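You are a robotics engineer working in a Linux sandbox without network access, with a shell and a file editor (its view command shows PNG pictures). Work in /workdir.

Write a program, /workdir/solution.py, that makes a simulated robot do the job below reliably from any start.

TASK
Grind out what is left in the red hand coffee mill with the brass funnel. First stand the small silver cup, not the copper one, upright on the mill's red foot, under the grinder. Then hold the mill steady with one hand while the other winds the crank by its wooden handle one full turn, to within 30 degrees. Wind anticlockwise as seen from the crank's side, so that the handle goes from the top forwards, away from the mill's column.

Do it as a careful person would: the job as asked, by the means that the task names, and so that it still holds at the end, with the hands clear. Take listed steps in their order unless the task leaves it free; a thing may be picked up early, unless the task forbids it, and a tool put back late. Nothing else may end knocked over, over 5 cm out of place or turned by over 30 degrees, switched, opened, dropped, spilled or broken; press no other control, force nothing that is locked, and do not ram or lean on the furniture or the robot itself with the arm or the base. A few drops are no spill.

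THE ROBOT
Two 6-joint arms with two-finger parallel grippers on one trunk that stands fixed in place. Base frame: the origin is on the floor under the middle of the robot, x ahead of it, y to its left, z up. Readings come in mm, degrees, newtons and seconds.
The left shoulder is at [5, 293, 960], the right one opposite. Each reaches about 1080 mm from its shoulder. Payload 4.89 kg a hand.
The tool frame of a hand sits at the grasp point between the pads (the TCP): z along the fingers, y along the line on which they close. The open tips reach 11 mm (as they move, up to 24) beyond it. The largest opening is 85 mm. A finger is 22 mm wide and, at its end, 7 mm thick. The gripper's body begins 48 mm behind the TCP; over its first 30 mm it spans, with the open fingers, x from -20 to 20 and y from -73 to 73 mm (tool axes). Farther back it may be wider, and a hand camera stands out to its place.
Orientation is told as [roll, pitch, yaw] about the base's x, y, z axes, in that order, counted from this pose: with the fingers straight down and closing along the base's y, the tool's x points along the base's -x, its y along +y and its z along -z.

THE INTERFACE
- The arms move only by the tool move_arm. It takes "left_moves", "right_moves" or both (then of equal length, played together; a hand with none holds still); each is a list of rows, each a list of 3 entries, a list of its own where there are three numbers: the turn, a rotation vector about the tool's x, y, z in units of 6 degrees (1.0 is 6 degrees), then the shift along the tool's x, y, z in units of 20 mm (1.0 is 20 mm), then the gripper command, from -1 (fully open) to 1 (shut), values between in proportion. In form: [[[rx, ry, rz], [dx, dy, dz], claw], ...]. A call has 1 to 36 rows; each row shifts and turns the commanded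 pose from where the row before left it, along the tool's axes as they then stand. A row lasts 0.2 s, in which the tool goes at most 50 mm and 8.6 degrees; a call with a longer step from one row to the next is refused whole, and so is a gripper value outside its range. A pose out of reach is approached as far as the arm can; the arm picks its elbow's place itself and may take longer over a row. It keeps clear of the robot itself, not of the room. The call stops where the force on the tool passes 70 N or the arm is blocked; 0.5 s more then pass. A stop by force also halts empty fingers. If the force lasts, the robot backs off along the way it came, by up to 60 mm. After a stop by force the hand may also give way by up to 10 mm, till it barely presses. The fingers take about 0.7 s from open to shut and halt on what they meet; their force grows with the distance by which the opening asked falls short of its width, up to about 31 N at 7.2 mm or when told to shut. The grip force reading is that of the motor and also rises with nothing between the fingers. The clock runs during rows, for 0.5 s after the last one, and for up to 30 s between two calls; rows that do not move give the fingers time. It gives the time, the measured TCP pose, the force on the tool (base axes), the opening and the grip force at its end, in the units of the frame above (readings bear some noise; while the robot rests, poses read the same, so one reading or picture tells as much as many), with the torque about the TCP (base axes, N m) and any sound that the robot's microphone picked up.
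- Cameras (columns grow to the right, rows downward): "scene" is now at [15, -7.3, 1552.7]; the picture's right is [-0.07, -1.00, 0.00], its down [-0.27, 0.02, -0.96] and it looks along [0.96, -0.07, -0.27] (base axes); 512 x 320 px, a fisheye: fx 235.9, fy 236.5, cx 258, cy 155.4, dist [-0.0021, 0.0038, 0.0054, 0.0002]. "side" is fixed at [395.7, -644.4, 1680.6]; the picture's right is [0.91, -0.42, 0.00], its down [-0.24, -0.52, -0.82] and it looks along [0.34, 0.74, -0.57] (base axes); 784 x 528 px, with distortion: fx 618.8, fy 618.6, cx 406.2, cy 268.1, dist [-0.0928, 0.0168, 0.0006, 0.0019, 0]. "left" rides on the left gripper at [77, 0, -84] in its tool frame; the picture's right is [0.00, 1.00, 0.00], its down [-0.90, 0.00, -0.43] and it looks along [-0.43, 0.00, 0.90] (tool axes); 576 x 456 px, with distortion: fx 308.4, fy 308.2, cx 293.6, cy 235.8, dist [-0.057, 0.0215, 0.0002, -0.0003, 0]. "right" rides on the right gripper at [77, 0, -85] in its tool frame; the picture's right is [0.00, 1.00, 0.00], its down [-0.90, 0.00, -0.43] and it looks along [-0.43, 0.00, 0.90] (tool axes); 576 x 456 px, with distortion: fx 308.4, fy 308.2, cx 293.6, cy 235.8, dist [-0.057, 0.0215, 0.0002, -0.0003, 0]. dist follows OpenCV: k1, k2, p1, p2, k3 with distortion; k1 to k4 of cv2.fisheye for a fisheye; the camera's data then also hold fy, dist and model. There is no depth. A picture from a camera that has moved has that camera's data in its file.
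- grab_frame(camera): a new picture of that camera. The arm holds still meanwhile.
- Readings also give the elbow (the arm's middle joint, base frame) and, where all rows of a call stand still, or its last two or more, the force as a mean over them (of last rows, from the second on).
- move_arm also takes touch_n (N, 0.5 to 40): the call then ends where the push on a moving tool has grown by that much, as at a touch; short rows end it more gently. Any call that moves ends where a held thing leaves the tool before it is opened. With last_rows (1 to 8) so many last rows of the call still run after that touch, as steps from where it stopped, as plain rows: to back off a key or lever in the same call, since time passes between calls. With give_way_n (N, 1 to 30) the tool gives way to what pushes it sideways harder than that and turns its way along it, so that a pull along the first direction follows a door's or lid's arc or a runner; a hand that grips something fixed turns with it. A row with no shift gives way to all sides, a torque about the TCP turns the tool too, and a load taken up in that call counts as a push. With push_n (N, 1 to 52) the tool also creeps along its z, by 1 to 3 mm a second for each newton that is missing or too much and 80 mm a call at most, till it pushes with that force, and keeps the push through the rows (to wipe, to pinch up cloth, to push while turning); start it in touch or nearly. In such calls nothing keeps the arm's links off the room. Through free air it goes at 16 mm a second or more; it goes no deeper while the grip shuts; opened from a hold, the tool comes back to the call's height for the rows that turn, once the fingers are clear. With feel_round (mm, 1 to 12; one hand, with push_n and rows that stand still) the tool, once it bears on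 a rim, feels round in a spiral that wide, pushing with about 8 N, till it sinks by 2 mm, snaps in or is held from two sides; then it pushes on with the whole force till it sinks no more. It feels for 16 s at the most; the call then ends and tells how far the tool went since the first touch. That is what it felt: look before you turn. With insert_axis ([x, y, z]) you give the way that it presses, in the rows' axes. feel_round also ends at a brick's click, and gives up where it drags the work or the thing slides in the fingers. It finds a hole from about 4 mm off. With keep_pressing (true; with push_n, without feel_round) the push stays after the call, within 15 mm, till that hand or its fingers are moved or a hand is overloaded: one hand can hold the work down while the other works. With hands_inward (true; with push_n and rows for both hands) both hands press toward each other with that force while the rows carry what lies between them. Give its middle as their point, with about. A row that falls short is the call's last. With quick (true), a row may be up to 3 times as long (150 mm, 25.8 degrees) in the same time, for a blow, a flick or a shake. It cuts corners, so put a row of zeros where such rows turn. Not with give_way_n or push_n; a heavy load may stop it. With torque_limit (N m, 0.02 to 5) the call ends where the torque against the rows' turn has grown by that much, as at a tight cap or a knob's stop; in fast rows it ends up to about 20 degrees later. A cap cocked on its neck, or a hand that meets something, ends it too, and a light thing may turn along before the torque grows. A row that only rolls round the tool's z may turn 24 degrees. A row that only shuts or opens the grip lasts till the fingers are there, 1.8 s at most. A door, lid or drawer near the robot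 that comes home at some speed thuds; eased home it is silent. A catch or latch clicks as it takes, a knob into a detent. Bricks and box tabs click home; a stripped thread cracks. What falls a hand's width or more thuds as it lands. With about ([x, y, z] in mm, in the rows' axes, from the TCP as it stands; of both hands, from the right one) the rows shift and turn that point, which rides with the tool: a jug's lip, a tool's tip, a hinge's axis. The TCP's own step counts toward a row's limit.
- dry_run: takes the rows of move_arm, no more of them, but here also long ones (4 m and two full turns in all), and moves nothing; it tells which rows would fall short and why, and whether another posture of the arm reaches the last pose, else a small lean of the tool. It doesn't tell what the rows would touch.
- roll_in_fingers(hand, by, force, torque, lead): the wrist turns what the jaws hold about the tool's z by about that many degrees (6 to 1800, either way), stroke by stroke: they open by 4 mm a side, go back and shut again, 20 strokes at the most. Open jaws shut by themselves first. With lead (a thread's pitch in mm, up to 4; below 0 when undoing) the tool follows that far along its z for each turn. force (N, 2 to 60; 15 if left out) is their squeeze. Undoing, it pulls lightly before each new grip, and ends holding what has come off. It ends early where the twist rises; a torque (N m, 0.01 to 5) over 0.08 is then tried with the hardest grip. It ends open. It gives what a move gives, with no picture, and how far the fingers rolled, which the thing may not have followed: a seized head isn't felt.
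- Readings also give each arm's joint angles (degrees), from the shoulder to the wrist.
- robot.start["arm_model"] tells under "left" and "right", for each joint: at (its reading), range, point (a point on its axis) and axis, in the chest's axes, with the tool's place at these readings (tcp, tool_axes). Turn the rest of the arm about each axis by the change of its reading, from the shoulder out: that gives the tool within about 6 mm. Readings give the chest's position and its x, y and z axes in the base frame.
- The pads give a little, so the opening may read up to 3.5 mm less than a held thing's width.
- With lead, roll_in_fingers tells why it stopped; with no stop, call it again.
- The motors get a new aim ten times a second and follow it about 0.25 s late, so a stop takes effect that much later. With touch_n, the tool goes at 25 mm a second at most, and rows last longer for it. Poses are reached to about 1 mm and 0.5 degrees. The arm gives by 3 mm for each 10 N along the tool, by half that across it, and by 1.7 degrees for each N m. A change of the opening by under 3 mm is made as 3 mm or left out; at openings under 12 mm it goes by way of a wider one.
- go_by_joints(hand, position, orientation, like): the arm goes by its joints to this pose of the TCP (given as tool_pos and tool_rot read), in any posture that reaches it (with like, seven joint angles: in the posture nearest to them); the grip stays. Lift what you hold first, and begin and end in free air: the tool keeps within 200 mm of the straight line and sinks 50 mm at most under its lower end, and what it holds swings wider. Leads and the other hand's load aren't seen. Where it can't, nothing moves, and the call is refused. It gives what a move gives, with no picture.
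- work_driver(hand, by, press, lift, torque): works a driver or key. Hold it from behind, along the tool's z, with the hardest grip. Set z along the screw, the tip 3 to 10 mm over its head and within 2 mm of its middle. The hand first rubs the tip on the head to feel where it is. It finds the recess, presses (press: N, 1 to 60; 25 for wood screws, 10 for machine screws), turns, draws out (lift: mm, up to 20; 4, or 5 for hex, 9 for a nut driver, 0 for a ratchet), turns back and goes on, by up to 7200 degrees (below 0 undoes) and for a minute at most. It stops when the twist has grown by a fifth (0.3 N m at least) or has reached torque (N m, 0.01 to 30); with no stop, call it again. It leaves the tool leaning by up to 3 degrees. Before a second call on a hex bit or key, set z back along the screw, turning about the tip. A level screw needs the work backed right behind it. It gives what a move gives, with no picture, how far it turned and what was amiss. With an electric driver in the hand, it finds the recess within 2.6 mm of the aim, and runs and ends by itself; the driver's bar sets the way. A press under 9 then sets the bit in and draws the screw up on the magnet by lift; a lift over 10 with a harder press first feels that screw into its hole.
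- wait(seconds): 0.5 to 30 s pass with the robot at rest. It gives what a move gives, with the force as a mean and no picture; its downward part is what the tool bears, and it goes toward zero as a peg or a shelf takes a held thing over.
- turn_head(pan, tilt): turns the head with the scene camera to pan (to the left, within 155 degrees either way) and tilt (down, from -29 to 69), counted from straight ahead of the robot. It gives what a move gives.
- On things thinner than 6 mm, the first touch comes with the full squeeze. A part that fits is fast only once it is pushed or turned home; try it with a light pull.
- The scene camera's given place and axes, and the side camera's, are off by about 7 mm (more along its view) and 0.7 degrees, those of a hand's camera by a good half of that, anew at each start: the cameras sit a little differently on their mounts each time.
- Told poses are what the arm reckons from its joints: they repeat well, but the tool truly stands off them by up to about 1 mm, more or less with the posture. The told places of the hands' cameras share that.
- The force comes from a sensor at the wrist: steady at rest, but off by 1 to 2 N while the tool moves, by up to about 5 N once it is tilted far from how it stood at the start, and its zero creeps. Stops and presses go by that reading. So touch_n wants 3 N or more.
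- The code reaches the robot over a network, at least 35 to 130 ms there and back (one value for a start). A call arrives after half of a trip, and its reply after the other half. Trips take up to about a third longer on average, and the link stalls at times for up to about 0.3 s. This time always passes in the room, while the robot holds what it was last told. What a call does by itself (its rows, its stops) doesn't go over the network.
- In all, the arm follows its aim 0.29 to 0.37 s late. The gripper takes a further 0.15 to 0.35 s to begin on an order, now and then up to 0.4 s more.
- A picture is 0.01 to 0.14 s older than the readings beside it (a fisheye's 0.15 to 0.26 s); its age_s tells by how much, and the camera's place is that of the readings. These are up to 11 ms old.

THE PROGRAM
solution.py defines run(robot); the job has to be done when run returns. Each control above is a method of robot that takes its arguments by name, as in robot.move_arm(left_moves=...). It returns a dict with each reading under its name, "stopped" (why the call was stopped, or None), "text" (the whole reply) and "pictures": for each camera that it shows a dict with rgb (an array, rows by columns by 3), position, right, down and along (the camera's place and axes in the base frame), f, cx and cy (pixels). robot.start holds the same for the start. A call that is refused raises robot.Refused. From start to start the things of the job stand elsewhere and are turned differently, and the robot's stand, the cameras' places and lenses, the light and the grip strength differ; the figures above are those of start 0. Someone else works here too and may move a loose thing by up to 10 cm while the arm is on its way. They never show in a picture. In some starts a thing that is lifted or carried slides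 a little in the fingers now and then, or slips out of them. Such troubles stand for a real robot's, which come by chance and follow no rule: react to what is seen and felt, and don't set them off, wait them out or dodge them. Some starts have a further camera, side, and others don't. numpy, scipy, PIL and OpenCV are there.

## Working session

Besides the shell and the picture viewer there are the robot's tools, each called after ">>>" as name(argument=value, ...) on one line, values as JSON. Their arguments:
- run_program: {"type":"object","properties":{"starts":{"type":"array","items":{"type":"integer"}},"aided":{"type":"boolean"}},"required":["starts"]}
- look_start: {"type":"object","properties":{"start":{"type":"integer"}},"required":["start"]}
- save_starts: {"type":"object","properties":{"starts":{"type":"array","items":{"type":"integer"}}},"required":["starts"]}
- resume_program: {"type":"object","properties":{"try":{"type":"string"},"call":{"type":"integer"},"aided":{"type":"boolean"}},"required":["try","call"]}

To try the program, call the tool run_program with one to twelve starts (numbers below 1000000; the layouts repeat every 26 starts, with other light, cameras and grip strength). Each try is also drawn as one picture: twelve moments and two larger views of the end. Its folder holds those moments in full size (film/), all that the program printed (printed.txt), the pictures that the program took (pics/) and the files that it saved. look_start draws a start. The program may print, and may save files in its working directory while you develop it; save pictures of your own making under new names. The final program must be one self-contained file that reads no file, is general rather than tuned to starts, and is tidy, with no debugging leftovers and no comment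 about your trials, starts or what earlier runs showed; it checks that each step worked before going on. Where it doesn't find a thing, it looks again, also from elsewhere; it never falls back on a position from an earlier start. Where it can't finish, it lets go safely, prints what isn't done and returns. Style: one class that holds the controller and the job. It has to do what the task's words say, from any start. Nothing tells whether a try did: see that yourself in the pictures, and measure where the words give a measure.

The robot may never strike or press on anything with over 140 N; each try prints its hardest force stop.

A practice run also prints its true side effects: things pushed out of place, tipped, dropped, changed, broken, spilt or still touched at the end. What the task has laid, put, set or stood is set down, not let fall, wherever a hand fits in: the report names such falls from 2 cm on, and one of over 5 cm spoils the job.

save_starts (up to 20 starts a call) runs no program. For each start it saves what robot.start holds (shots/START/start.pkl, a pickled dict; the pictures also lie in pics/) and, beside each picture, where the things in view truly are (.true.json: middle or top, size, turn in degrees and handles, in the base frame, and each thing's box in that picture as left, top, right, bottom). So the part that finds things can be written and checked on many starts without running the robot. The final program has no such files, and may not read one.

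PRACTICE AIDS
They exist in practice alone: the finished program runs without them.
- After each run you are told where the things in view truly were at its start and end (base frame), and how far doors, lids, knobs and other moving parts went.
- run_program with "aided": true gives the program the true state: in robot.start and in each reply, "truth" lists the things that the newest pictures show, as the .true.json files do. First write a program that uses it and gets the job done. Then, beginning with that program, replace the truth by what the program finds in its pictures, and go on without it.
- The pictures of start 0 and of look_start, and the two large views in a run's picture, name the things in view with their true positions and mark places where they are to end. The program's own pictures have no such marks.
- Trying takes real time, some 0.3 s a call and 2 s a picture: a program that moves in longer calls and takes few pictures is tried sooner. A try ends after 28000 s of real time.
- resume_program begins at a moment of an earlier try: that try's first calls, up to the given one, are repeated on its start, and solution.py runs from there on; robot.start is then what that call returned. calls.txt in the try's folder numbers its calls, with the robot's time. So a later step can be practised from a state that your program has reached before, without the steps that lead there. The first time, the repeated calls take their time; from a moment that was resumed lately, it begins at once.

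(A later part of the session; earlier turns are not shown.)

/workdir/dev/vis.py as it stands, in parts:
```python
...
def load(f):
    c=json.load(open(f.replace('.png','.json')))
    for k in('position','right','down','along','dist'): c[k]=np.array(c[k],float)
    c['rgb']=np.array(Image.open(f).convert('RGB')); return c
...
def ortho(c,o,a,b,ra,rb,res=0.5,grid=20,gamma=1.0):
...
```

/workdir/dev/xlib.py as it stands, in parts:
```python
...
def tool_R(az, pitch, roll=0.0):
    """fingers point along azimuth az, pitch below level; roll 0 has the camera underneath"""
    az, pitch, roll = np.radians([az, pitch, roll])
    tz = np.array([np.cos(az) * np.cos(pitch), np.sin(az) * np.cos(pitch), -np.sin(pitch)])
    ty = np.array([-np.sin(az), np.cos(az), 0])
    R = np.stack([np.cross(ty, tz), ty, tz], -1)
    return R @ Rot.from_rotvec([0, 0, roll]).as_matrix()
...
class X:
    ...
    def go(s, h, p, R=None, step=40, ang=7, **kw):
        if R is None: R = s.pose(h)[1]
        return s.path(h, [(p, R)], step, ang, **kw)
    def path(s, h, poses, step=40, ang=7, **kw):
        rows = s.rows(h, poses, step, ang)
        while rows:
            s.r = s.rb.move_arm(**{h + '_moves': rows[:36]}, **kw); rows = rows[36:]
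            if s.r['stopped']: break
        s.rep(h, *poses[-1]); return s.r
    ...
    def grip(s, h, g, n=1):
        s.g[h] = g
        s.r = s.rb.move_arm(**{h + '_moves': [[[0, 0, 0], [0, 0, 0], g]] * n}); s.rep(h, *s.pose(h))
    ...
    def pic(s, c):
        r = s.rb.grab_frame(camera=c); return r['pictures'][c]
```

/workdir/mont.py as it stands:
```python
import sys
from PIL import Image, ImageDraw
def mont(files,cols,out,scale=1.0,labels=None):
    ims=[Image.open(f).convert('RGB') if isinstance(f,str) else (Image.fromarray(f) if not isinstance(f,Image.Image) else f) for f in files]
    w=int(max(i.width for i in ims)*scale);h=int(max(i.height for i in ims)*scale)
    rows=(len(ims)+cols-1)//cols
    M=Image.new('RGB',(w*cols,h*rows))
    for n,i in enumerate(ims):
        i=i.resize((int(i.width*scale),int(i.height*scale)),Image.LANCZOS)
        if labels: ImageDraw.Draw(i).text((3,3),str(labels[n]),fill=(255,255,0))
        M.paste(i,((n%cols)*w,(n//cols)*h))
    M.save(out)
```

View /workdir/v/a.png

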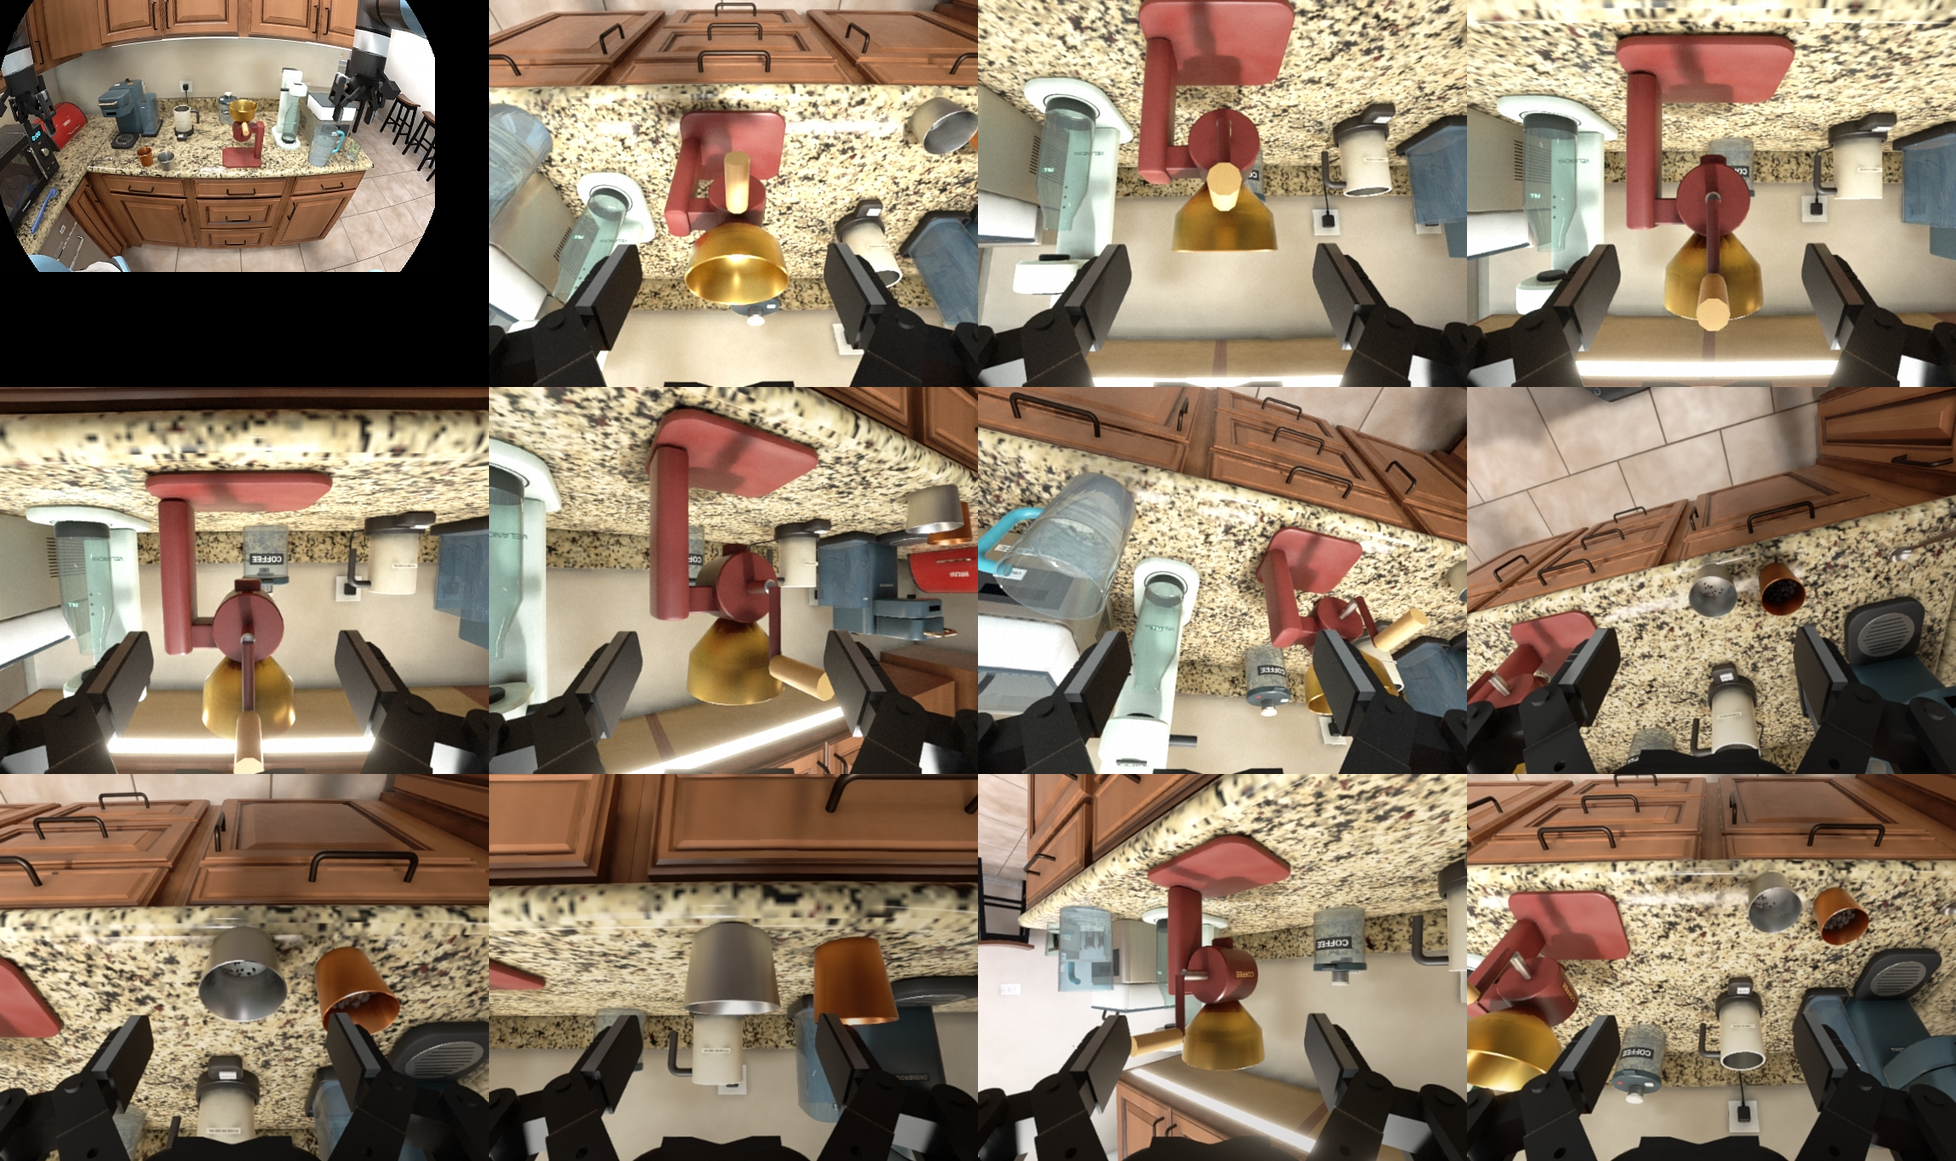

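```bash
cd /workdir; python3 -c "
import sys;sys.path.insert(0,'dev')
from vis import *
d='runs/005_start12/pics/';e='runs/005_start0/pics/'
ims=[ortho(load(d+'012_right.png'),[763,-95,915],[0,-1,0],[0,0,1],(-110,130),(-20,300),0.5),
ortho(load(e+'012_right.png'),[728,-98,915],[-0.017,-1,0],[0,0,1],(-90,170),(-20,300),0.5),
ortho(load(d+'009_right.png'),[763,-95,915],[0,-1,0],[0,0,1],(-110,130),(-20,300),0.5),
ortho(load(d+'007_right.png'),[763,-95,929],[0,-1,0],[1,0,0],(-110,130),(-100,100),0.5),
ortho(load(d+'027_left.png'),[698,244,915],[0,-1,0],[0,0,1],(-60,60),(-20,90),0.25,10),
ortho(load(d+'025_left.png'),[698,244,975],[0,-1,0],[1,0,0],(-60,60),(-60,60),0.25,10),
]
mont(ims,3,'v/a.png')
"
```

```text
(no output)
```

View /workdir/v/a.png

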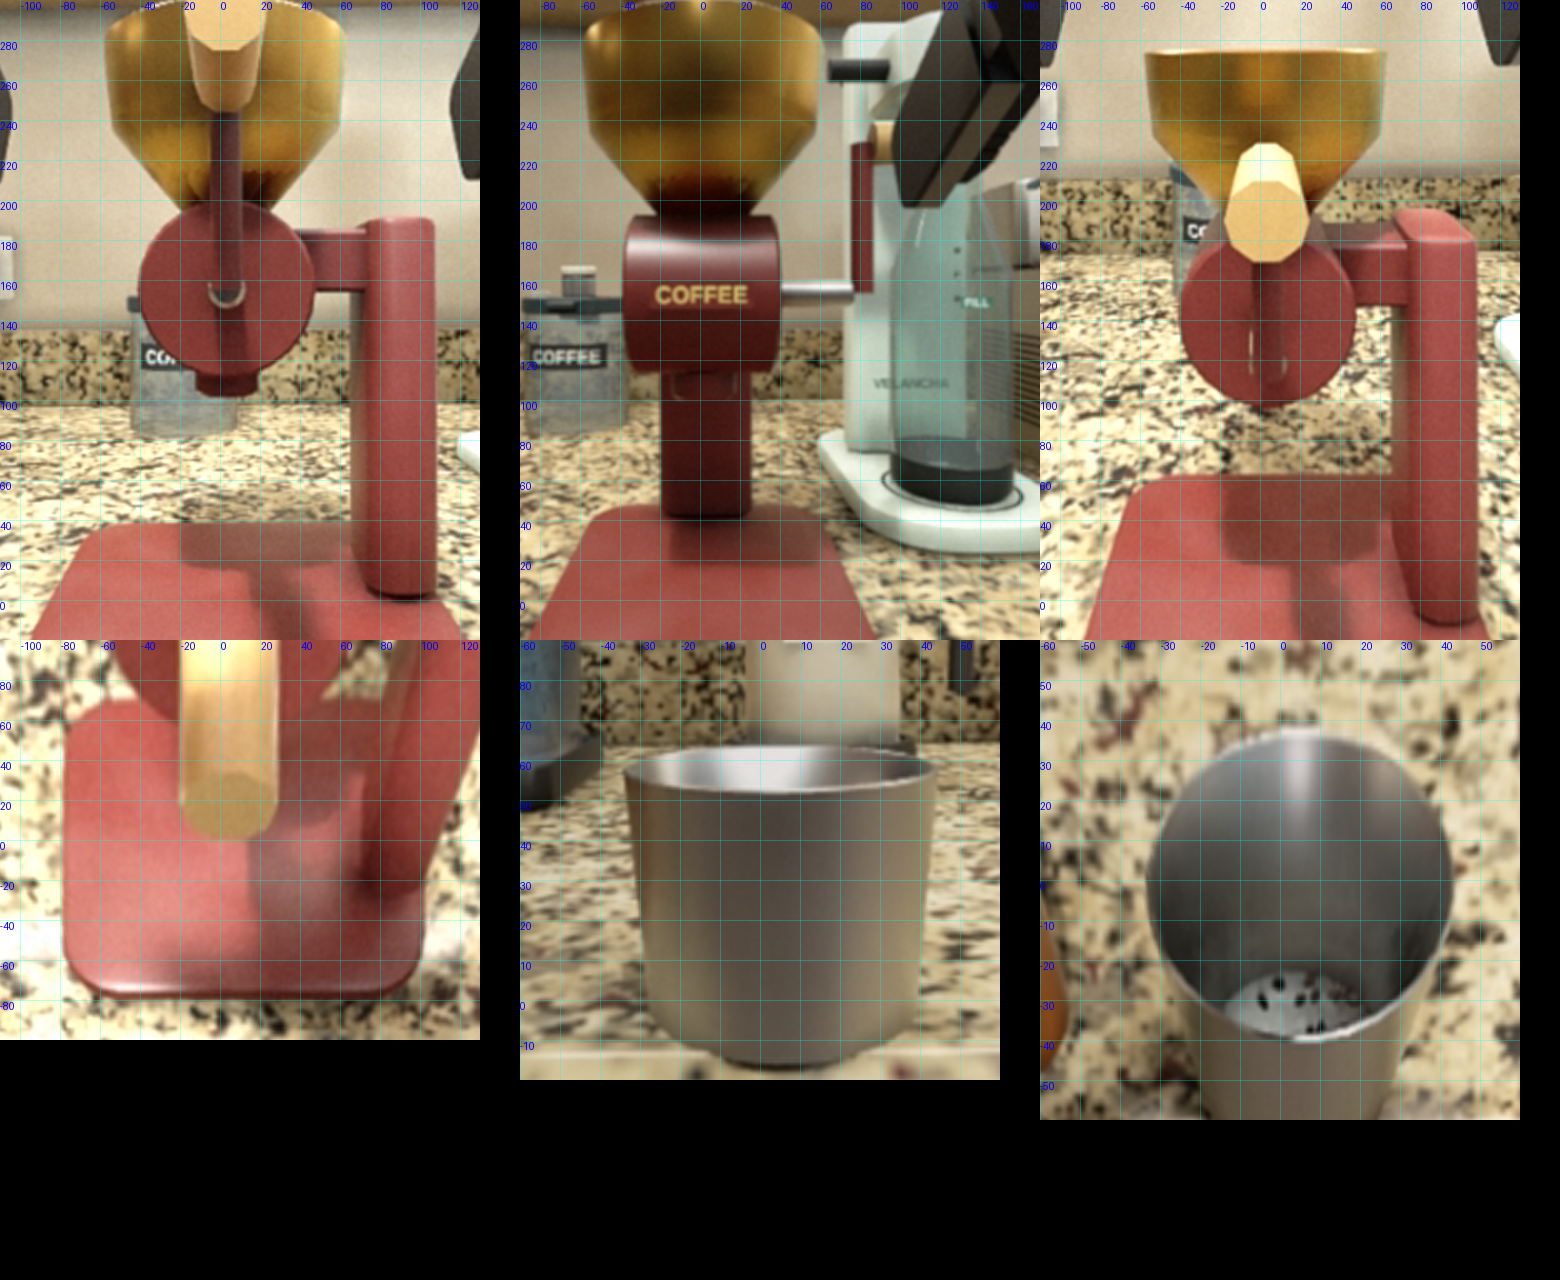

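```bash
cd /workdir; cat > dev/e3.py <<'E'
def run(robot):
    x = X(robot)
    T = {t['name']: t for t in robot.start['truth']}
    m = np.array(T['coffee mill foot']['top']); m[2] = 915
    yaw = 179.6
    M = Rot.from_euler('z', yaw, degrees=True).as_matrix()
    W = lambda v: m + M @ np.array(v, float)
    def tr():
        t = {t['name']: t for t in robot.grab_frame(camera='side')['truth']}
        print('   truth', t['coffee mill']['centre'], t['coffee mill']['yaw'], t['coffee mill']['tilt'], t['coffee mill crank']['now'])
    x.go('left', [300, 420, 1350], tool_R(0, 90))
    R = tool_R(yaw + 180, 0, 0)
    x.go('right', W([260, 0, 232]), R)
    x.grip('right', -0.2)
    x.go('right', W([132, 0, 232]), R, step=15)
    x.grip('right', 1); tr()
    x.pic('right')
    for roll in (10, 20, 30, 0):
        x.go('right', W([132, 0, 232]), tool_R(yaw + 180, 0, roll), ang=4); tr()
    x.pic('right')
    for a in range(10, 91, 10):
        r = np.radians(a)
        x.go('right', W([132, -75 * np.sin(r), 157 + 75 * np.cos(r)]), Rot.from_rotvec(M[:, 0] * r).as_matrix() @ R, step=5, ang=4); tr()
    x.grip('right', -0.2); tr()
    robot.wait(seconds=2); tr()
E
cat dev/kin.py dev/xlib.py dev/e3.py > solution.py
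```

```text
(no output)
```

>>> run_program(starts=[12], aided=true)

```text
start 12: the program ran to its end; ended at 36 s after 38 calls; force stops 0; side effects: none; picture: runs/006_start12/film.png
truly, at the start (base frame, mm): grounds cup middle [698.0, 244.0, 945.0], turned 152.0 degrees; coffee mill foot top [763.0, -95.0, 929.0], turned 180.0 degrees; coffee mill middle [763.0, -103.0, 1053.0], turned 180.0 degrees; coffee mill crank middle [664.0, -95.0, 1129.0], turned to -0.0 degrees (shut 0.0, open 360.0)
truly, at the end (base frame, mm): grounds cup middle [698.0, 244.0, 945.0], turned 152.0 degrees; coffee mill foot top [763.0, -95.0, 929.0], turned 180.0 degrees; coffee mill middle [763.0, -103.0, 1053.0], turned 180.0 degrees; coffee mill crank middle [664.0, -38.0, 1072.0], turned to 90.4 degrees (shut 0.0, open 360.0); tea cabinet top drawer middle [876.0, -100.0, 778.0], slid to 0.0 (shut 0.0, open 420.0); frother button middle [922.0, 215.0, 941.0], slid to -0.0 (shut 0.0, open 2.0); copper bean cup middle [720.0, 354.0, 950.0], turned 180.0 degrees; carbonating bottle middle [885.0, -370.0, 1045.0], turned -90.0 degrees; frother jug middle [1000.0, 185.0, 1005.0], turned -90.0 degrees; milk frother base middle [980.0, 210.0, 933.0], turned -90.0 degrees
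truly, parts that move: coffee mill crank turns from 0 (shut) to 360 (open) degrees: -0 at the start, -0.5 to 90.4 on the way, 90.4 at the end; soda maker head slides from 0 (shut) to 41 (open) mm: 0.7 at the start, 0.7 to 0.7 on the way, 0.7 at the end; fizz button slides from 0 (shut) to 2 (open) mm: -0 at the start, -0 to -0 on the way, -0 at the end; tea cabinet top drawer slides from 0 (shut) to 420 (open) mm: 0 at the start, 0 to 0 on the way, 0 at the end; frother button slides from 0 (shut) to 2 (open) mm: -0 at the start, -0 to -0 on the way, -0 at the end
] T [0.08, 0.56, 0.53] w 22.1 22.4 q [28.1, 25.7, 0.0, 112.8, 228.3, 117.9, 1.0] None []
   truth [763.0, -103.0, 1053.0] 180.0 0 1.5
t20.2 right p [ 631.2  -82.3 1146.7] err [ 0.1 -1.2  0.8] ang [ 0.  -0.3  0. ] F [-2.0, -2.6, 8.5] T [0.01, 0.44, 0.55] w 22.1 22.8 q [29.4, 27.1, 0.0, 111.2, 228.7, 119.8, -10.2] None []
   truth [763.0, -103.0, 1053.0] 180.0 0 8.9
t21.6 right p [ 631.2  -69.  1143.6] err [ 0.  -0.6  1.1] ang [-0.5 -0.1 -0.1] F [-2.4, -4.1, 11.0] T [-0.23, 0.54, 0.49] w 22.1 22.7 q [30.8, 28.3, 0.0, 109.7, 228.1, 121.3, -20.5] None []
   truth [763.0, -103.0, 1053.0] 180.0 0 19.2
t23.0 right p [ 631.5  -56.1 1137.3] err [0.2 0.5 0.3] ang [ 0.   0.  -0.2] F [-1.3, -4.2, 10.7] T [-0.3, 0.48, 0.56] w 22.1 22.4 q [32.2, 29.8, 0.0, 108.1, 227.9, 122.8, -29.9] None []
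   truth [763.0, -103.0, 1053.0] 180.0 0 29.9
t24.5 right p [ 631.4  -44.8 1129.1] err [ 0.1  1.1 -0.4] ang [-0.  -0.2 -0. ] F [0.6, -0.4, 10.3] T [-0.13, 0.44, 0.59] w 22.1 22.7 q [33.3, 31.6, 0.0, 106.9, 228.7, 123.7, -40.1] None []
   truth [763.0, -103.0, 1053.0] 180.0 0 40.6
t25.9 right p [ 631.6  -36.  1120. ] err [ 0.2  0.6 -0.2] ang [ 0.3 -0.2  0.4] F [0.1, 2.2, 10.2] T [-0.12, 0.34, 0.54] w 22.1 22.6 q [34.0, 33.1, 0.0, 106.1, 229.4, 124.1, -49.8] None []
   truth [763.0, -103.0, 1053.0] 180.0 0 50.2
t27.3 right p [ 631.7  -28.6 1109.2] err [ 0.2  0.5 -0.3] ang [0.1 0.2 0. ] F [1.7, 4.1, 10.2] T [-0.14, 0.36, 0.64] w 22.1 22.8 q [34.9, 34.6, 0.0, 105.2, 229.6, 125.2, -59.8] None []
   truth [763.0, -103.0, 1053.0] 180.0 0 60.3
t28.7 right p [ 631.2  -22.7 1096.7] err [-0.3  0.9 -1. ] ang [-0.4  0.2  0.2] F [1.2, 4.0, 8.1] T [-0.19, 0.57, 0.85] w 22.1 22.5 q [35.3, 36.3, 0.0, 104.7, 230.8, 125.6, -70.2] None []
   truth [763.0, -103.0, 1053.0] 180.0 0 70.6
t30.0 right p [ 630.9  -20.3 1084.4] err [-0.6 -0.1 -0.6] ang [-0.2  0.   0.3] F [0.3, 5.6, 6.9] T [-0.18, 0.39, 0.71] w 22.1 22.8 q [35.6, 37.9, 0.0, 104.5, 232.4, 125.6, -80.1] None []
   truth [763.0, -103.0, 1053.0] 180.0 0 80.4
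t31.4 right p [ 631.1  -19.  1071.5] err [-0.4  0.1 -0.5] ang [ 0.1 -0.  -0. ] F [-1.9, 4.5, 6.6] T [-0.23, 0.5, 0.69] w 22.1 22.7 q [35.8, 39.5, 0.0, 104.3, 233.8, 126.2, -89.9] None []
   truth [763.0, -103.0, 1053.0] 180.0 0 90.1
t33.4 right p [ 631.1  -19.  1071. ] err [0. 0. 0.] ang [0. 0. 0.] F [-1.7, -3.3, 4.9] T [-0.11, 0.7, 0.5] w 51.6 0.1 q [35.8, 39.6, 0.0, 104.2, 233.8, 126.2, -90.1] None []
   truth [763.0, -103.0, 1053.0] 180.0 0 90.4
   truth [763.0, -103.0, 1053.0] 180.0 0 90.4
```

```bash
cd /workdir; cut -c1-200 $(ls -d runs/*/ | tail -1)printed.txt
```

```text
t2.5 left p [ 299.6  419.8 1350. ] err [-0.4 -0.2  0. ] ang [-0.2 -0.1 -0. ] F [-0.5, -0.1, -0.6] T [0.02, -0.08, 0.01] w 85.2 0.0 q [-34.1, -27.8, 0.0, 77.0, 49.2, 89.8, -34.1] None []
t5.8 right p [ 503.3  -93.  1146.2] err [ 0.3  0.2 -0.8] ang [ 0.1  0.2 -0. ] F [-2.1, -3.3, 4.6] T [-0.12, 0.65, 0.49] w 85.2 0.0 q [38.1, 17.8, 0.0, 126.2, 233.8, 128.5, 0.2] None []
t7.3 right p [ 503.3  -93.1 1146.1] err [0. 0. 0.] ang [0. 0. 0.] F [-2.2, -3.6, 4.3] T [-0.12, 0.6, 0.53] w 51.1 0.1 q [38.1, 18.0, 0.0, 126.2, 234.0, 128.5, 0.1] None []
t9.8 right p [ 630.4  -93.5 1147.1] err [-0.6  0.6  0.1] ang [0.  0.1 0.1] F [-1.7, -3.4, 4.4] T [-0.12, 0.63, 0.5] w 51.1 0.0 q [28.2, 25.9, 0.0, 112.9, 228.6, 118.5, 0.1] None []
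t12.0 right p [ 630.7  -93.4 1147.1] err [0. 0. 0.] ang [0. 0. 0.] F [-1.7, -3.0, 4.2] T [-0.14, 0.57, 0.7] w 22.1 22.6 q [28.2, 25.9, 0.0, 112.8, 228.6, 118.5, 0.1] None []
   truth [763.0, -103.0, 1053.0] 180.0 0 0.3
t13.5 right p [ 630.8  -94.8 1147.5] err [-0.2 -0.7  0.5] ang [-0.6 -0.1 -0.1] F [-2.1, -5.1, 4.7] T [-0.34, 0.6, 0.45] w 22.1 22.6 q [28.1, 26.0, 0.0, 112.8, 228.9, 118.6, 9.4] None []
   truth [763.0, -103.0, 1053.0] 180.0 0 -0.5
t15.0 right p [ 630.8  -94.4 1146.7] err [-0.2 -0.3 -0.3] ang [ 0.1 -0.2 -0.2] F [-3.9, -7.5, 4.3] T [-0.31, 0.56, 0.53] w 22.1 22.9 q [28.2, 26.2, 0.0, 112.7, 229.1, 118.8, 20.0] None []
   truth [763.0, -103.0, 1053.0] 180.0 0 -0.5
t16.4 right p [ 631.   -94.1 1146.5] err [-0.  -0.  -0.5] ang [-0.2  0.1  0. ] F [-4.1, -7.3, 4.4] T [-0.34, 0.6, 0.43] w 22.1 23.0 q [28.1, 26.0, 0.0, 112.8, 228.8, 118.5, 29.8] None []
   truth [763.0, -103.0, 1053.0] 180.0 0 -0.3
t18.8 right p [ 631.2  -92.2 1148.3] err [0.2 1.9 1.3] ang [0.9 0.2 0.5] F [-1.7, -0.7, 3.9] T [0.08, 0.56, 0.53] w 22.1 22.4 q [28.1, 25.7, 0.0, 112.8, 228.3, 117.9, 1.0] None []
   truth [763.0, -103.0, 1053.0] 180.0 0 1.5
t20.2 right p [ 631.2  -82.3 1146.7] err [ 0.1 -1.2  0.8] ang [ 0.  -0.3  0. ] F [-2.0, -2.6, 8.5] T [0.01, 0.44, 0.55] w 22.1 22.8 q [29.4, 27.1, 0.0, 111.2, 228.7, 119.8, -10.2] None []
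   truth [763.0, -103.0, 1053.0] 180.0 0 8.9
t21.6 right p [ 631.2  -69.  1143.6] err [ 0.  -0.6  1.1] ang [-0.5 -0.1 -0.1] F [-2.4, -4.1, 11.0] T [-0.23, 0.54, 0.49] w 22.1 22.7 q [30.8, 28.3, 0.0, 109.7, 228.1, 121.3, -20.5] None []
   truth [763.0, -103.0, 1053.0] 180.0 0 19.2
t23.0 right p [ 631.5  -56.1 1137.3] err [0.2 0.5 0.3] ang [ 0.   0.  -0.2] F [-1.3, -4.2, 10.7] T [-0.3, 0.48, 0.56] w 22.1 22.4 q [32.2, 29.8, 0.0, 108.1, 227.9, 122.8, -29.9] None []
   truth [763.0, -103.0, 1053.0] 180.0 0 29.9
t24.5 right p [ 631.4  -44.8 1129.1] err [ 0.1  1.1 -0.4] ang [-0.  -0.2 -0. ] F [0.6, -0.4, 10.3] T [-0.13, 0.44, 0.59] w 22.1 22.7 q [33.3, 31.6, 0.0, 106.9, 228.7, 123.7, -40.1] None []
   truth [763.0, -103.0, 1053.0] 180.0 0 40.6
t25.9 right p [ 631.6  -36.  1120. ] err [ 0.2  0.6 -0.2] ang [ 0.3 -0.2  0.4] F [0.1, 2.2, 10.2] T [-0.12, 0.34, 0.54] w 22.1 22.6 q [34.0, 33.1, 0.0, 106.1, 229.4, 124.1, -49.8] None []
   truth [763.0, -103.0, 1053.0] 180.0 0 50.2
t27.3 right p [ 631.7  -28.6 1109.2] err [ 0.2  0.5 -0.3] ang [0.1 0.2 0. ] F [1.7, 4.1, 10.2] T [-0.14, 0.36, 0.64] w 22.1 22.8 q [34.9, 34.6, 0.0, 105.2, 229.6, 125.2, -59.8] None []
   truth [763.0, -103.0, 1053.0] 180.0 0 60.3
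t28.7 right p [ 631.2  -22.7 1096.7] err [-0.3  0.9 -1. ] ang [-0.4  0.2  0.2] F [1.2, 4.0, 8.1] T [-0.19, 0.57, 0.85] w 22.1 22.5 q [35.3, 36.3, 0.0, 104.7, 230.8, 125.6, -70.2] None []
   truth [763.0, -103.0, 1053.0] 180.0 0 70.6
t30.0 right p [ 630.9  -20.3 1084.4] err [-0.6 -0.1 -0.6] ang [-0.2  0.   0.3] F [0.3, 5.6, 6.9] T [-0.18, 0.39, 0.71] w 22.1 22.8 q [35.6, 37.9, 0.0, 104.5, 232.4, 125.6, -80.1] None []
   truth [763.0, -103.0, 1053.0] 180.0 0 80.4
t31.4 right p [ 631.1  -19.  1071.5] err [-0.4  0.1 -0.5] ang [ 0.1 -0.  -0. ] F [-1.9, 4.5, 6.6] T [-0.23, 0.5, 0.69] w 22.1 22.7 q [35.8, 39.5, 0.0, 104.3, 233.8, 126.2, -89.9] None []
   truth [763.0, -103.0, 1053.0] 180.0 0 90.1
t33.4 right p [ 631.1  -19.  1071. ] err [0. 0. 0.] ang [0. 0. 0.] F [-1.7, -3.3, 4.9] T [-0.11, 0.7, 0.5] w 51.6 0.1 q [35.8, 39.6, 0.0, 104.2, 233.8, 126.2, -90.1] None []
   truth [763.0, -103.0, 1053.0] 180.0 0 90.4
   truth [763.0, -103.0, 1053.0] 180.0 0 90.4
```

```bash
cd /workdir; python3 -c "
import sys;sys.path.insert(0,'dev')
from vis import *
ims=[]
for s in range(26):
    im=ortho(load(f'shots/{s}/pics/000_scene.png'),[0,0,915],[0,-1,0],[1,0,0],(-1000,1400),(-100,1500),6,0)
    d=ImageDraw.Draw(im)
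    px=lambda x,y:((-y+1000)/6,(1500-x)/6)
    for y in(420,-420):
        u,v=px(60,y);d.ellipse([u-10,v-10,u+10,v+10],outline=(0,255,0));d.ellipse([u-175,v-175,u+175,v+175],outline=(0,255,255))
    ims.append(im)
mont(ims,5,'v/a.png',1,list(range(26)))
"
```

```text
(no output)
```

View /workdir/v/a.png

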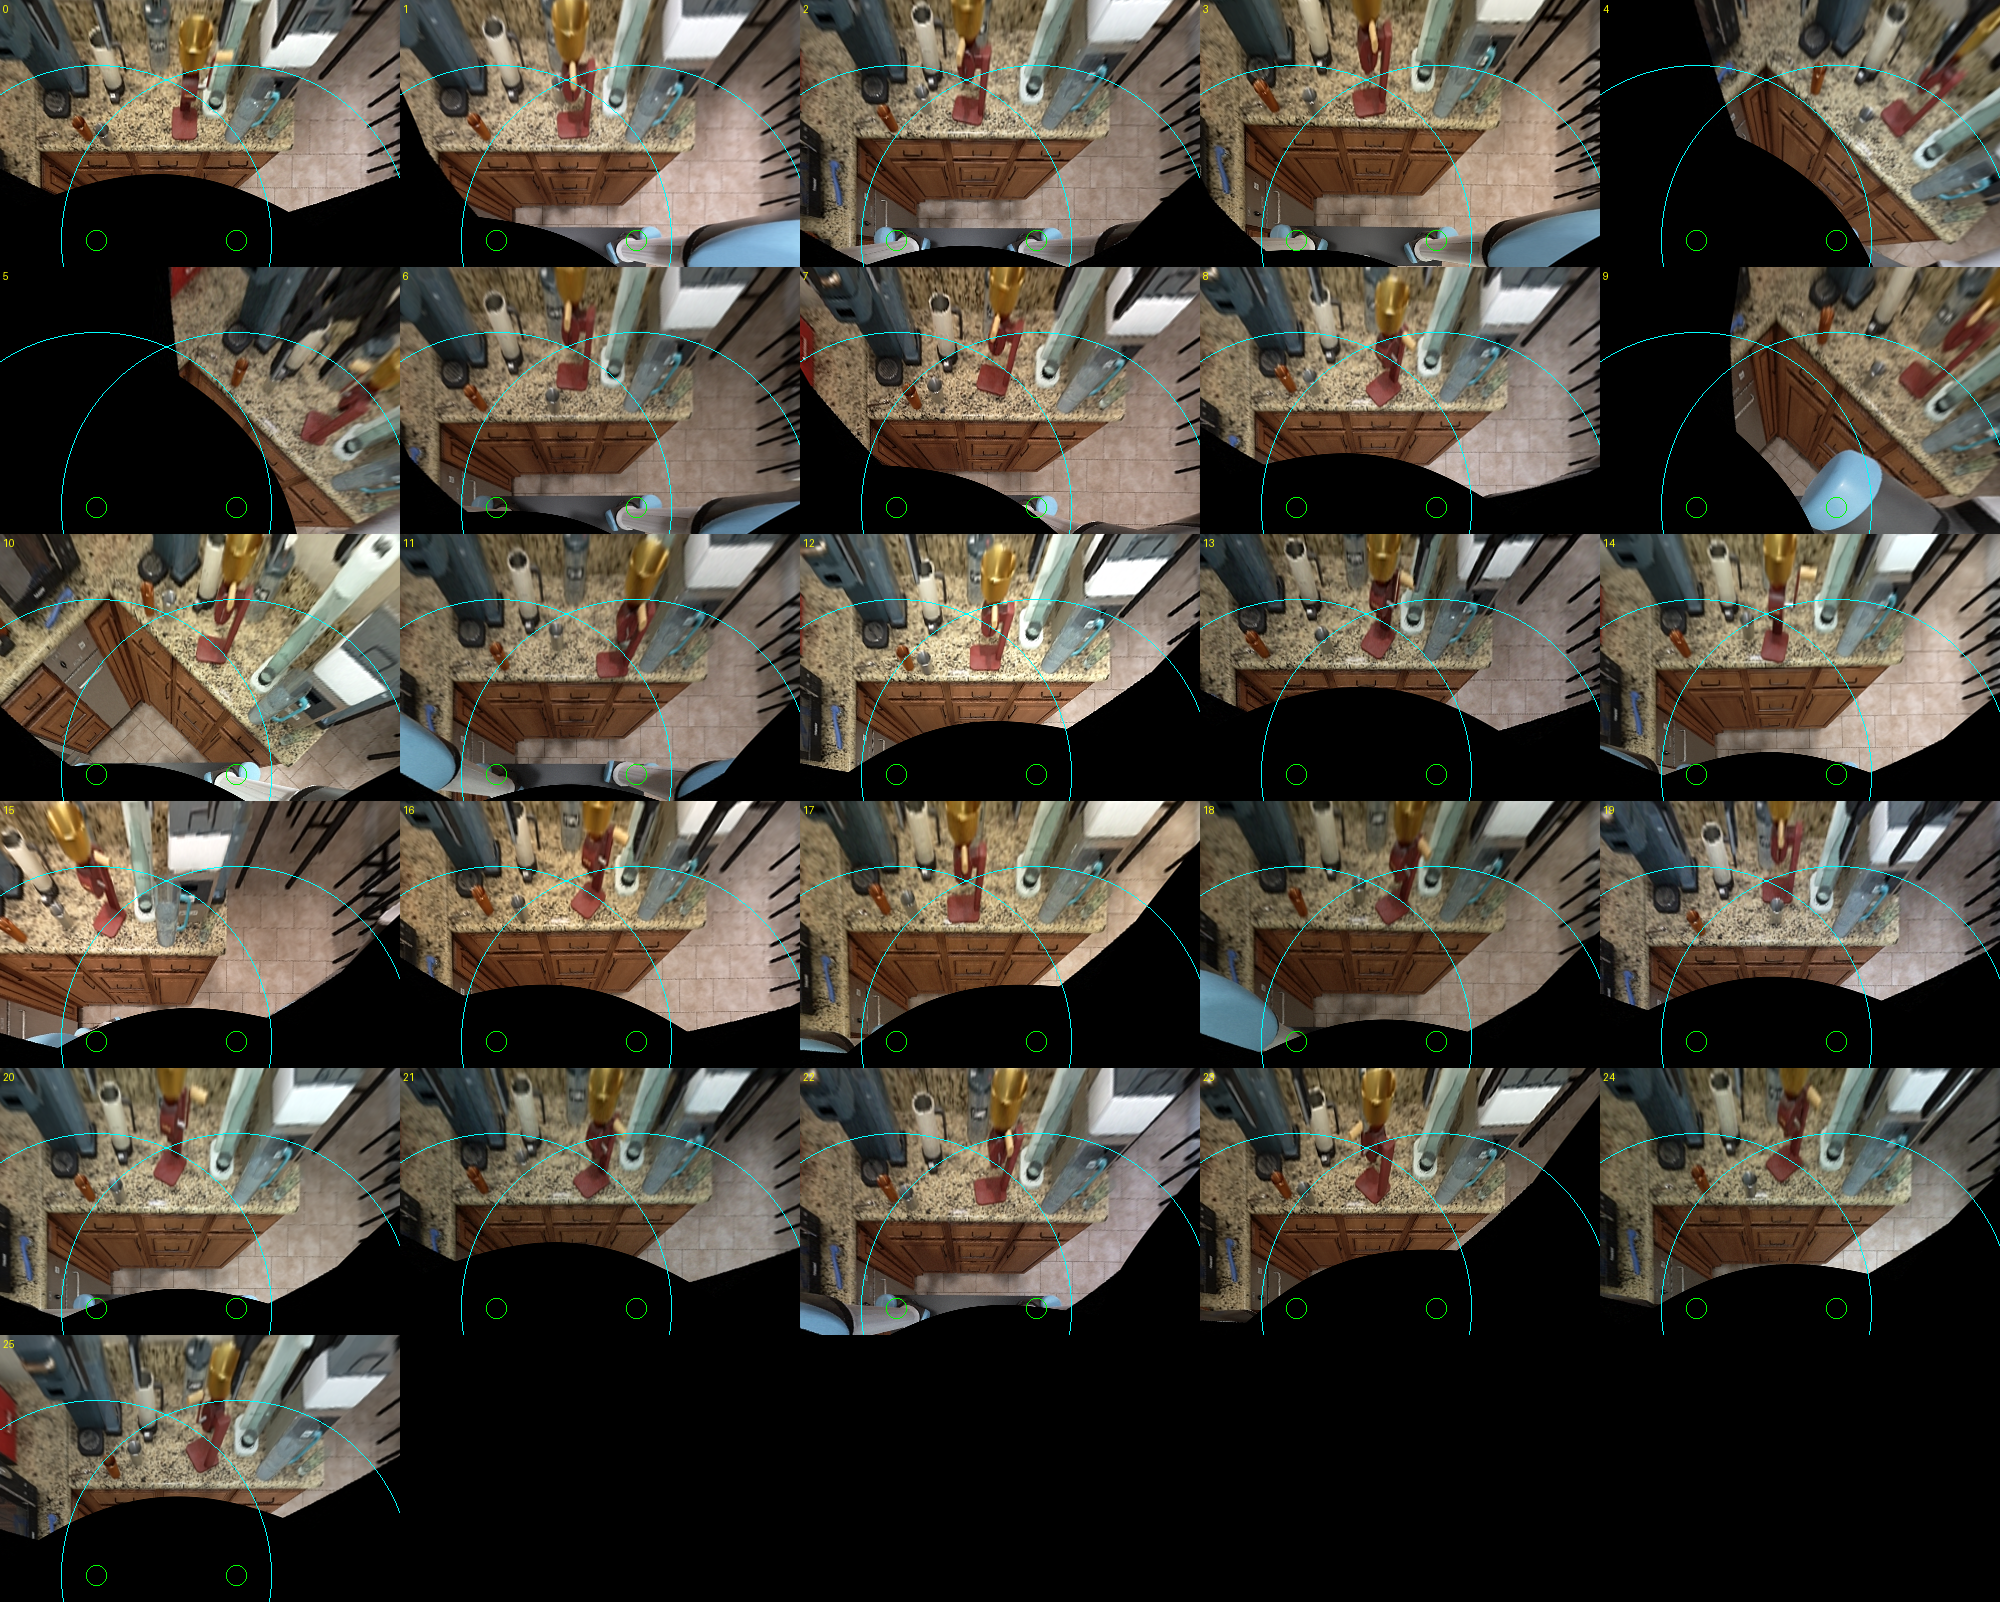

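```bash
cd /workdir; cat > dev/e4.py <<'E'
def run(robot):
    x = X(robot)
    T = {t['name']: t for t in robot.start['truth']}
    m = np.array(T['coffee mill foot']['top']); m[2] = 915
    c = np.array(T['grounds cup']['centre']); c[2] = 915
    yaw = T['coffee mill']['yaw']
    M = Rot.from_euler('z', yaw, degrees=True).as_matrix()
    W = lambda v: m + M @ np.array(v, float)
    def tr():
        t = {t['name']: t for t in robot.grab_frame(camera='side')['truth']}
        print('   truth', t['coffee mill']['centre'], t['coffee mill']['yaw'], t['coffee mill']['tilt'], t['coffee mill crank']['now'], t.get('grounds cup', {}).get('centre'), t.get('grounds cup', {}).get('tilt'))
    x.go('right', [300, -400, 1350], tool_R(0, 90))
    R = tool_R(-10, 40); g = c + [0, 0, 36]
    x.go('left', g - 110 * R[:, 2], R); x.pic('left')
    x.go('left', g, R, step=12); x.pic('left')
    x.grip('left', 0); tr()
    x.go('left', g + [0, 0, 20], step=5); x.pic('left')
    az = -55; R = tool_R(az, 40); d = np.array([np.cos(np.radians(az)), np.sin(np.radians(az)), 0])
    x.go('left', m - 140 * d + [0, 0, 56], R, step=20); x.pic('left')
    x.go('left', m - 48 * d + [0, 0, 56], R, step=12); tr()
    x.go('left', m - 48 * d + [0, 0, 47], R, step=2, touch_n=4); tr()
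    x.grip('left', -1)
    x.go('left', m - 120 * d + [0, 0, 50], R, step=12); x.pic('left'); tr()
    x.grip('left', 0.2)
    x.go('left', m - 80 * d + [0, 0, 50], R, step=5); tr()
    x.go('left', m - 55 * d + [0, 0, 50], R, step=5); tr(); x.pic('left')
    x.go('left', m - 140 * d + [0, 0, 56], R, step=20); x.grip('left', -1); x.pic('left')
    x.go('left', [550, 300, 1300], tool_R(-10, 50))
    R = tool_R(yaw - 90, 50); g = W([0, 80, 162])
    x.go('right', g - 90 * R[:, 2] + [-200, 0, 50], R)
    x.go('right', g - 90 * R[:, 2], R); x.pic('right')
    x.go('right', g, R, step=12)
    x.grip('right', 1); tr()
    for dd in ([0, 0, 4], [0, 0, 8], [0, 0, 14], [0, 0, 0], [0, 20, 0], [0, 40, 0], [-20, 40, 0], [-40, 40, 0], [0, 0, 0]):
        x.go('right', g + dd, R, step=4); tr()
    x.grip('right', -1); tr()
    x.go('right', g - 90 * R[:, 2], R)
    x.grip('left', 0.2)
    R = tool_R(-25, 55); g = m + [0, 0, 266] + 58 * R[:, 1]
    x.go('left', g - 80 * R[:, 2], R); x.pic('left')
    x.go('left', g, R, step=5, touch_n=8); x.pic('left')
    x.grip('left', 1); tr()
    x.grip('left', 0.2)
    x.go('left', g - 80 * R[:, 2], R); tr()
E
cat dev/kin.py dev/xlib.py dev/e4.py > solution.py
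```

```text
(no output)
```

>>> run_program(starts=[17], aided=true)

```text
start 17: the program ran to its end; ended at 81 s after 66 calls; force stops 0; side effects: none; picture: runs/007_start17/film.png
truly, at the start (base frame, mm): grounds cup middle [780.0, 295.0, 945.0], turned 2.0 degrees; coffee mill foot top [797.0, 9.0, 929.0], turned -177.0 degrees; coffee mill middle [797.0, 1.0, 1053.0], turned -177.0 degrees; coffee mill crank middle [698.0, 4.0, 1129.0], turned to -0.0 degrees (shut 0.0, open 360.0)
truly, at the end (base frame, mm): grounds cup middle [783.0, 22.0, 959.0], turned -35.0 degrees; coffee mill foot top [782.0, 19.0, 929.0], turned -172.0 degrees; coffee mill middle [784.0, 12.0, 1053.0], turned -172.0 degrees; coffee mill crank middle [685.0, 0.0, 1129.0], turned to -5.4 degrees (shut 0.0, open 360.0); soda maker head middle [945.0, -369.0, 1226.0], slid to 0.7 (shut 0.0, open 41.0); carbonating bottle middle [935.0, -370.0, 1045.0], turned -90.0 degrees; fizz button middle [935.0, -370.0, 1254.0], slid to -0.0 (shut 0.0, open 2.0); soda maker middle [985.0, -370.0, 1105.0], turned -90.0 degrees; tea cabinet top drawer middle [926.0, -100.0, 778.0], slid to 0.0 (shut 0.0, open 420.0); frother button middle [972.0, 215.0, 941.0], slid to -0.0 (shut 0.0, open 2.0); frother jug middle [1050.0, 185.0, 1005.0], turned -90.0 degrees; water pitcher middle [775.0, -517.0, 1010.0], turned -90.0 degrees; vacuum canister lid middle [1199.0, -50.0, 1054.0], turned to -0.0 degrees (shut 0.0, open 100.0); canister pump middle [1208.0, -50.0, 1082.0], slid to -0.0 (shut 0.0, open 22.0); milk frother base middle [1030.0, 210.0, 933.0], turned -90.0 degrees; vacuum canister middle [1205.0, -50.0, 981.0], turned -90.0 degrees
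truly, parts that move: coffee mill crank turns from 0 (shut) to 360 (open) degrees: -0 at the start, -5.4 to -0 on the way, -5.4 at the end; frother button slides from 0 (shut) to 2 (open) mm: -0 at the start, -0 to -0 on the way, -0 at the end; pod cabinet drawer slides from 0 (shut) to 420 (open) mm: 0 at the start, 0 to 0 on the way, 0 at the end; brewer lid turns from 0 (shut) to 95 (open) degrees: -0 at the start, -0 to -0 on the way, -0 at the end; brew button slides from 0 (shut) to 2 (open) mm: -0 at the start, -0 to -0 on the way, -0 at the end; tea cabinet top drawer slides from 0 (shut) to 420 (open) mm: 0 at the start, 0 to 0 on the way, 0 at the end; canister vent button slides from 0 (shut) to 2 (open) mm: -0 at the start, -0 to -0 on the way, -0 at the end; vacuum canister lid turns from 0 (shut) to 100 (open) degrees: -0 at the start, -0 to -0 on the way, -0 at the end
] ang [ 0.5 -0.5 -0.4] F [18.2, -6.3, 17.0] T [-0.48, 0.01, 0.02] w 59.5 34.7 q [7.9, 38.9, 0.0, 56.3, 100.2, 49.8, -83.1] None []
   truth [785.0, 37.0, 1053.0] -179.0 0 -0.1 [785.0, 47.0, 959.0] 0
t59.8 right p [ 761.7  -30.9 1077.9] err [ 0.5 -0.   0.9] ang [ 0.3 -0.4 -1. ] F [22.7, -5.7, 17.9] T [-0.11, -0.07, -0.53] w 60.2 35.6 q [7.9, 34.9, 0.0, 63.2, 103.4, 50.0, -82.4] None []
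   truth [768.0, 34.0, 1053.0] 175.0 0 -0.1 [769.0, 44.0, 959.0] 0
t63.6 right p [ 789.7  -60.  1073.9] err [-11.5  10.9  -3.1] ang [0.4 0.4 1.8] F [-19.3, 10.2, 16.0] T [-0.06, -0.01, 0.39] w 59.5 35.7 q [5.3, 39.4, 0.0, 55.0, 94.4, 49.6, -89.4] None []
   truth [781.0, 12.0, 1053.0] -174.0 0 -4.1 [781.0, 22.0, 959.0] 0
t65.8 right p [ 789.9  -60.1 1074.4] err [0. 0. 0.] ang [0. 0. 0.] F [0.1, 1.2, 0.8] T [-0.2, -0.02, 0.06] w 85.1 0.1 q [5.3, 39.2, 0.0, 55.4, 94.8, 49.6, -89.4] None []
   truth [781.0, 12.0, 1053.0] -174.0 0 -4.1 [781.0, 22.0, 959.0] 0
t67.2 right p [ 809.4 -134.  1130.9] err [  5.2  -5.3 -15. ] ang [-1.   1.4 -0.4] F [0.3, 1.6, 0.7] T [-0.24, 0.0, 0.07] w 85.1 0.0 q [0.0, 39.6, 0.0, 44.9, 80.9, 51.0, -93.4] None []
t69.0 left p [ 549.8  298.7 1300.1] err [0. 0. 0.] ang [0. 0. 0.] F [0.8, 3.0, -1.7] T [-0.34, -0.02, -0.31] w 33.6 0.1 q [-6.9, -19.7, 0.0, 100.6, 120.0, 79.2, -13.3] None []
t71.6 left p [ 780.2   81.3 1245.2] err [ 0.3  0.3 -1.3] ang [0.1 0.2 0.1] F [0.9, 2.8, -1.5] T [-0.36, 0.06, -0.25] w 33.6 0.0 q [13.5, 23.7, 0.0, 60.6, 118.6, 83.5, -9.4] None []
t75.8 left p [ 818.5   61.5 1184.9] err [-3.  -0.1  3.9] ang [-0.1  0.3 -0.5] F [-1.3, 0.8, -1.6] T [-0.3, 0.14, -0.3] w 33.9 1.5 q [14.2, 30.2, 0.0, 59.9, 124.2, 83.4, -9.2] stopped in row 16 (left hand): the force on the tool changed by as much as was asked; the commanded pose now lies on the row's line, as far along as the tool got []
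t77.4 left p [ 814.3   58.7 1186.7] err [0. 0. 0.] ang [0. 0. 0.] F [-11.8, -4.5, -0.8] T [-0.89, 0.36, -1.38] w 14.1 36.2 q [13.8, 29.7, 0.0, 60.4, 124.0, 81.4, -10.4] None []
   truth [784.0, 12.0, 1053.0] -172.0 0 -5.4 [783.0, 22.0, 959.0] 0
t79.7 left p [ 814.4   58.9 1187.1] err [0. 0. 0.] ang [0. 0. 0.] F [1.2, 2.2, -1.7] T [-0.3, 0.06, -0.21] w 34.6 0.0 q [13.5, 29.7, 0.0, 60.2, 123.4, 80.2, -11.0] None []
t80.8 left p [ 785.1   85.8 1245.3] err [ 5.2  4.8 -1.2] ang [ 0.1 -0.  -0. ] F [0.9, 2.1, -1.9] T [-0.27, 0.01, -0.22] w 34.6 0.2 q [13.0, 24.1, 0.0, 60.2, 118.6, 83.1, -10.0] None []
   truth [784.0, 12.0, 1053.0] -172.0 0 -5.4 [783.0, 22.0, 959.0] 0
```

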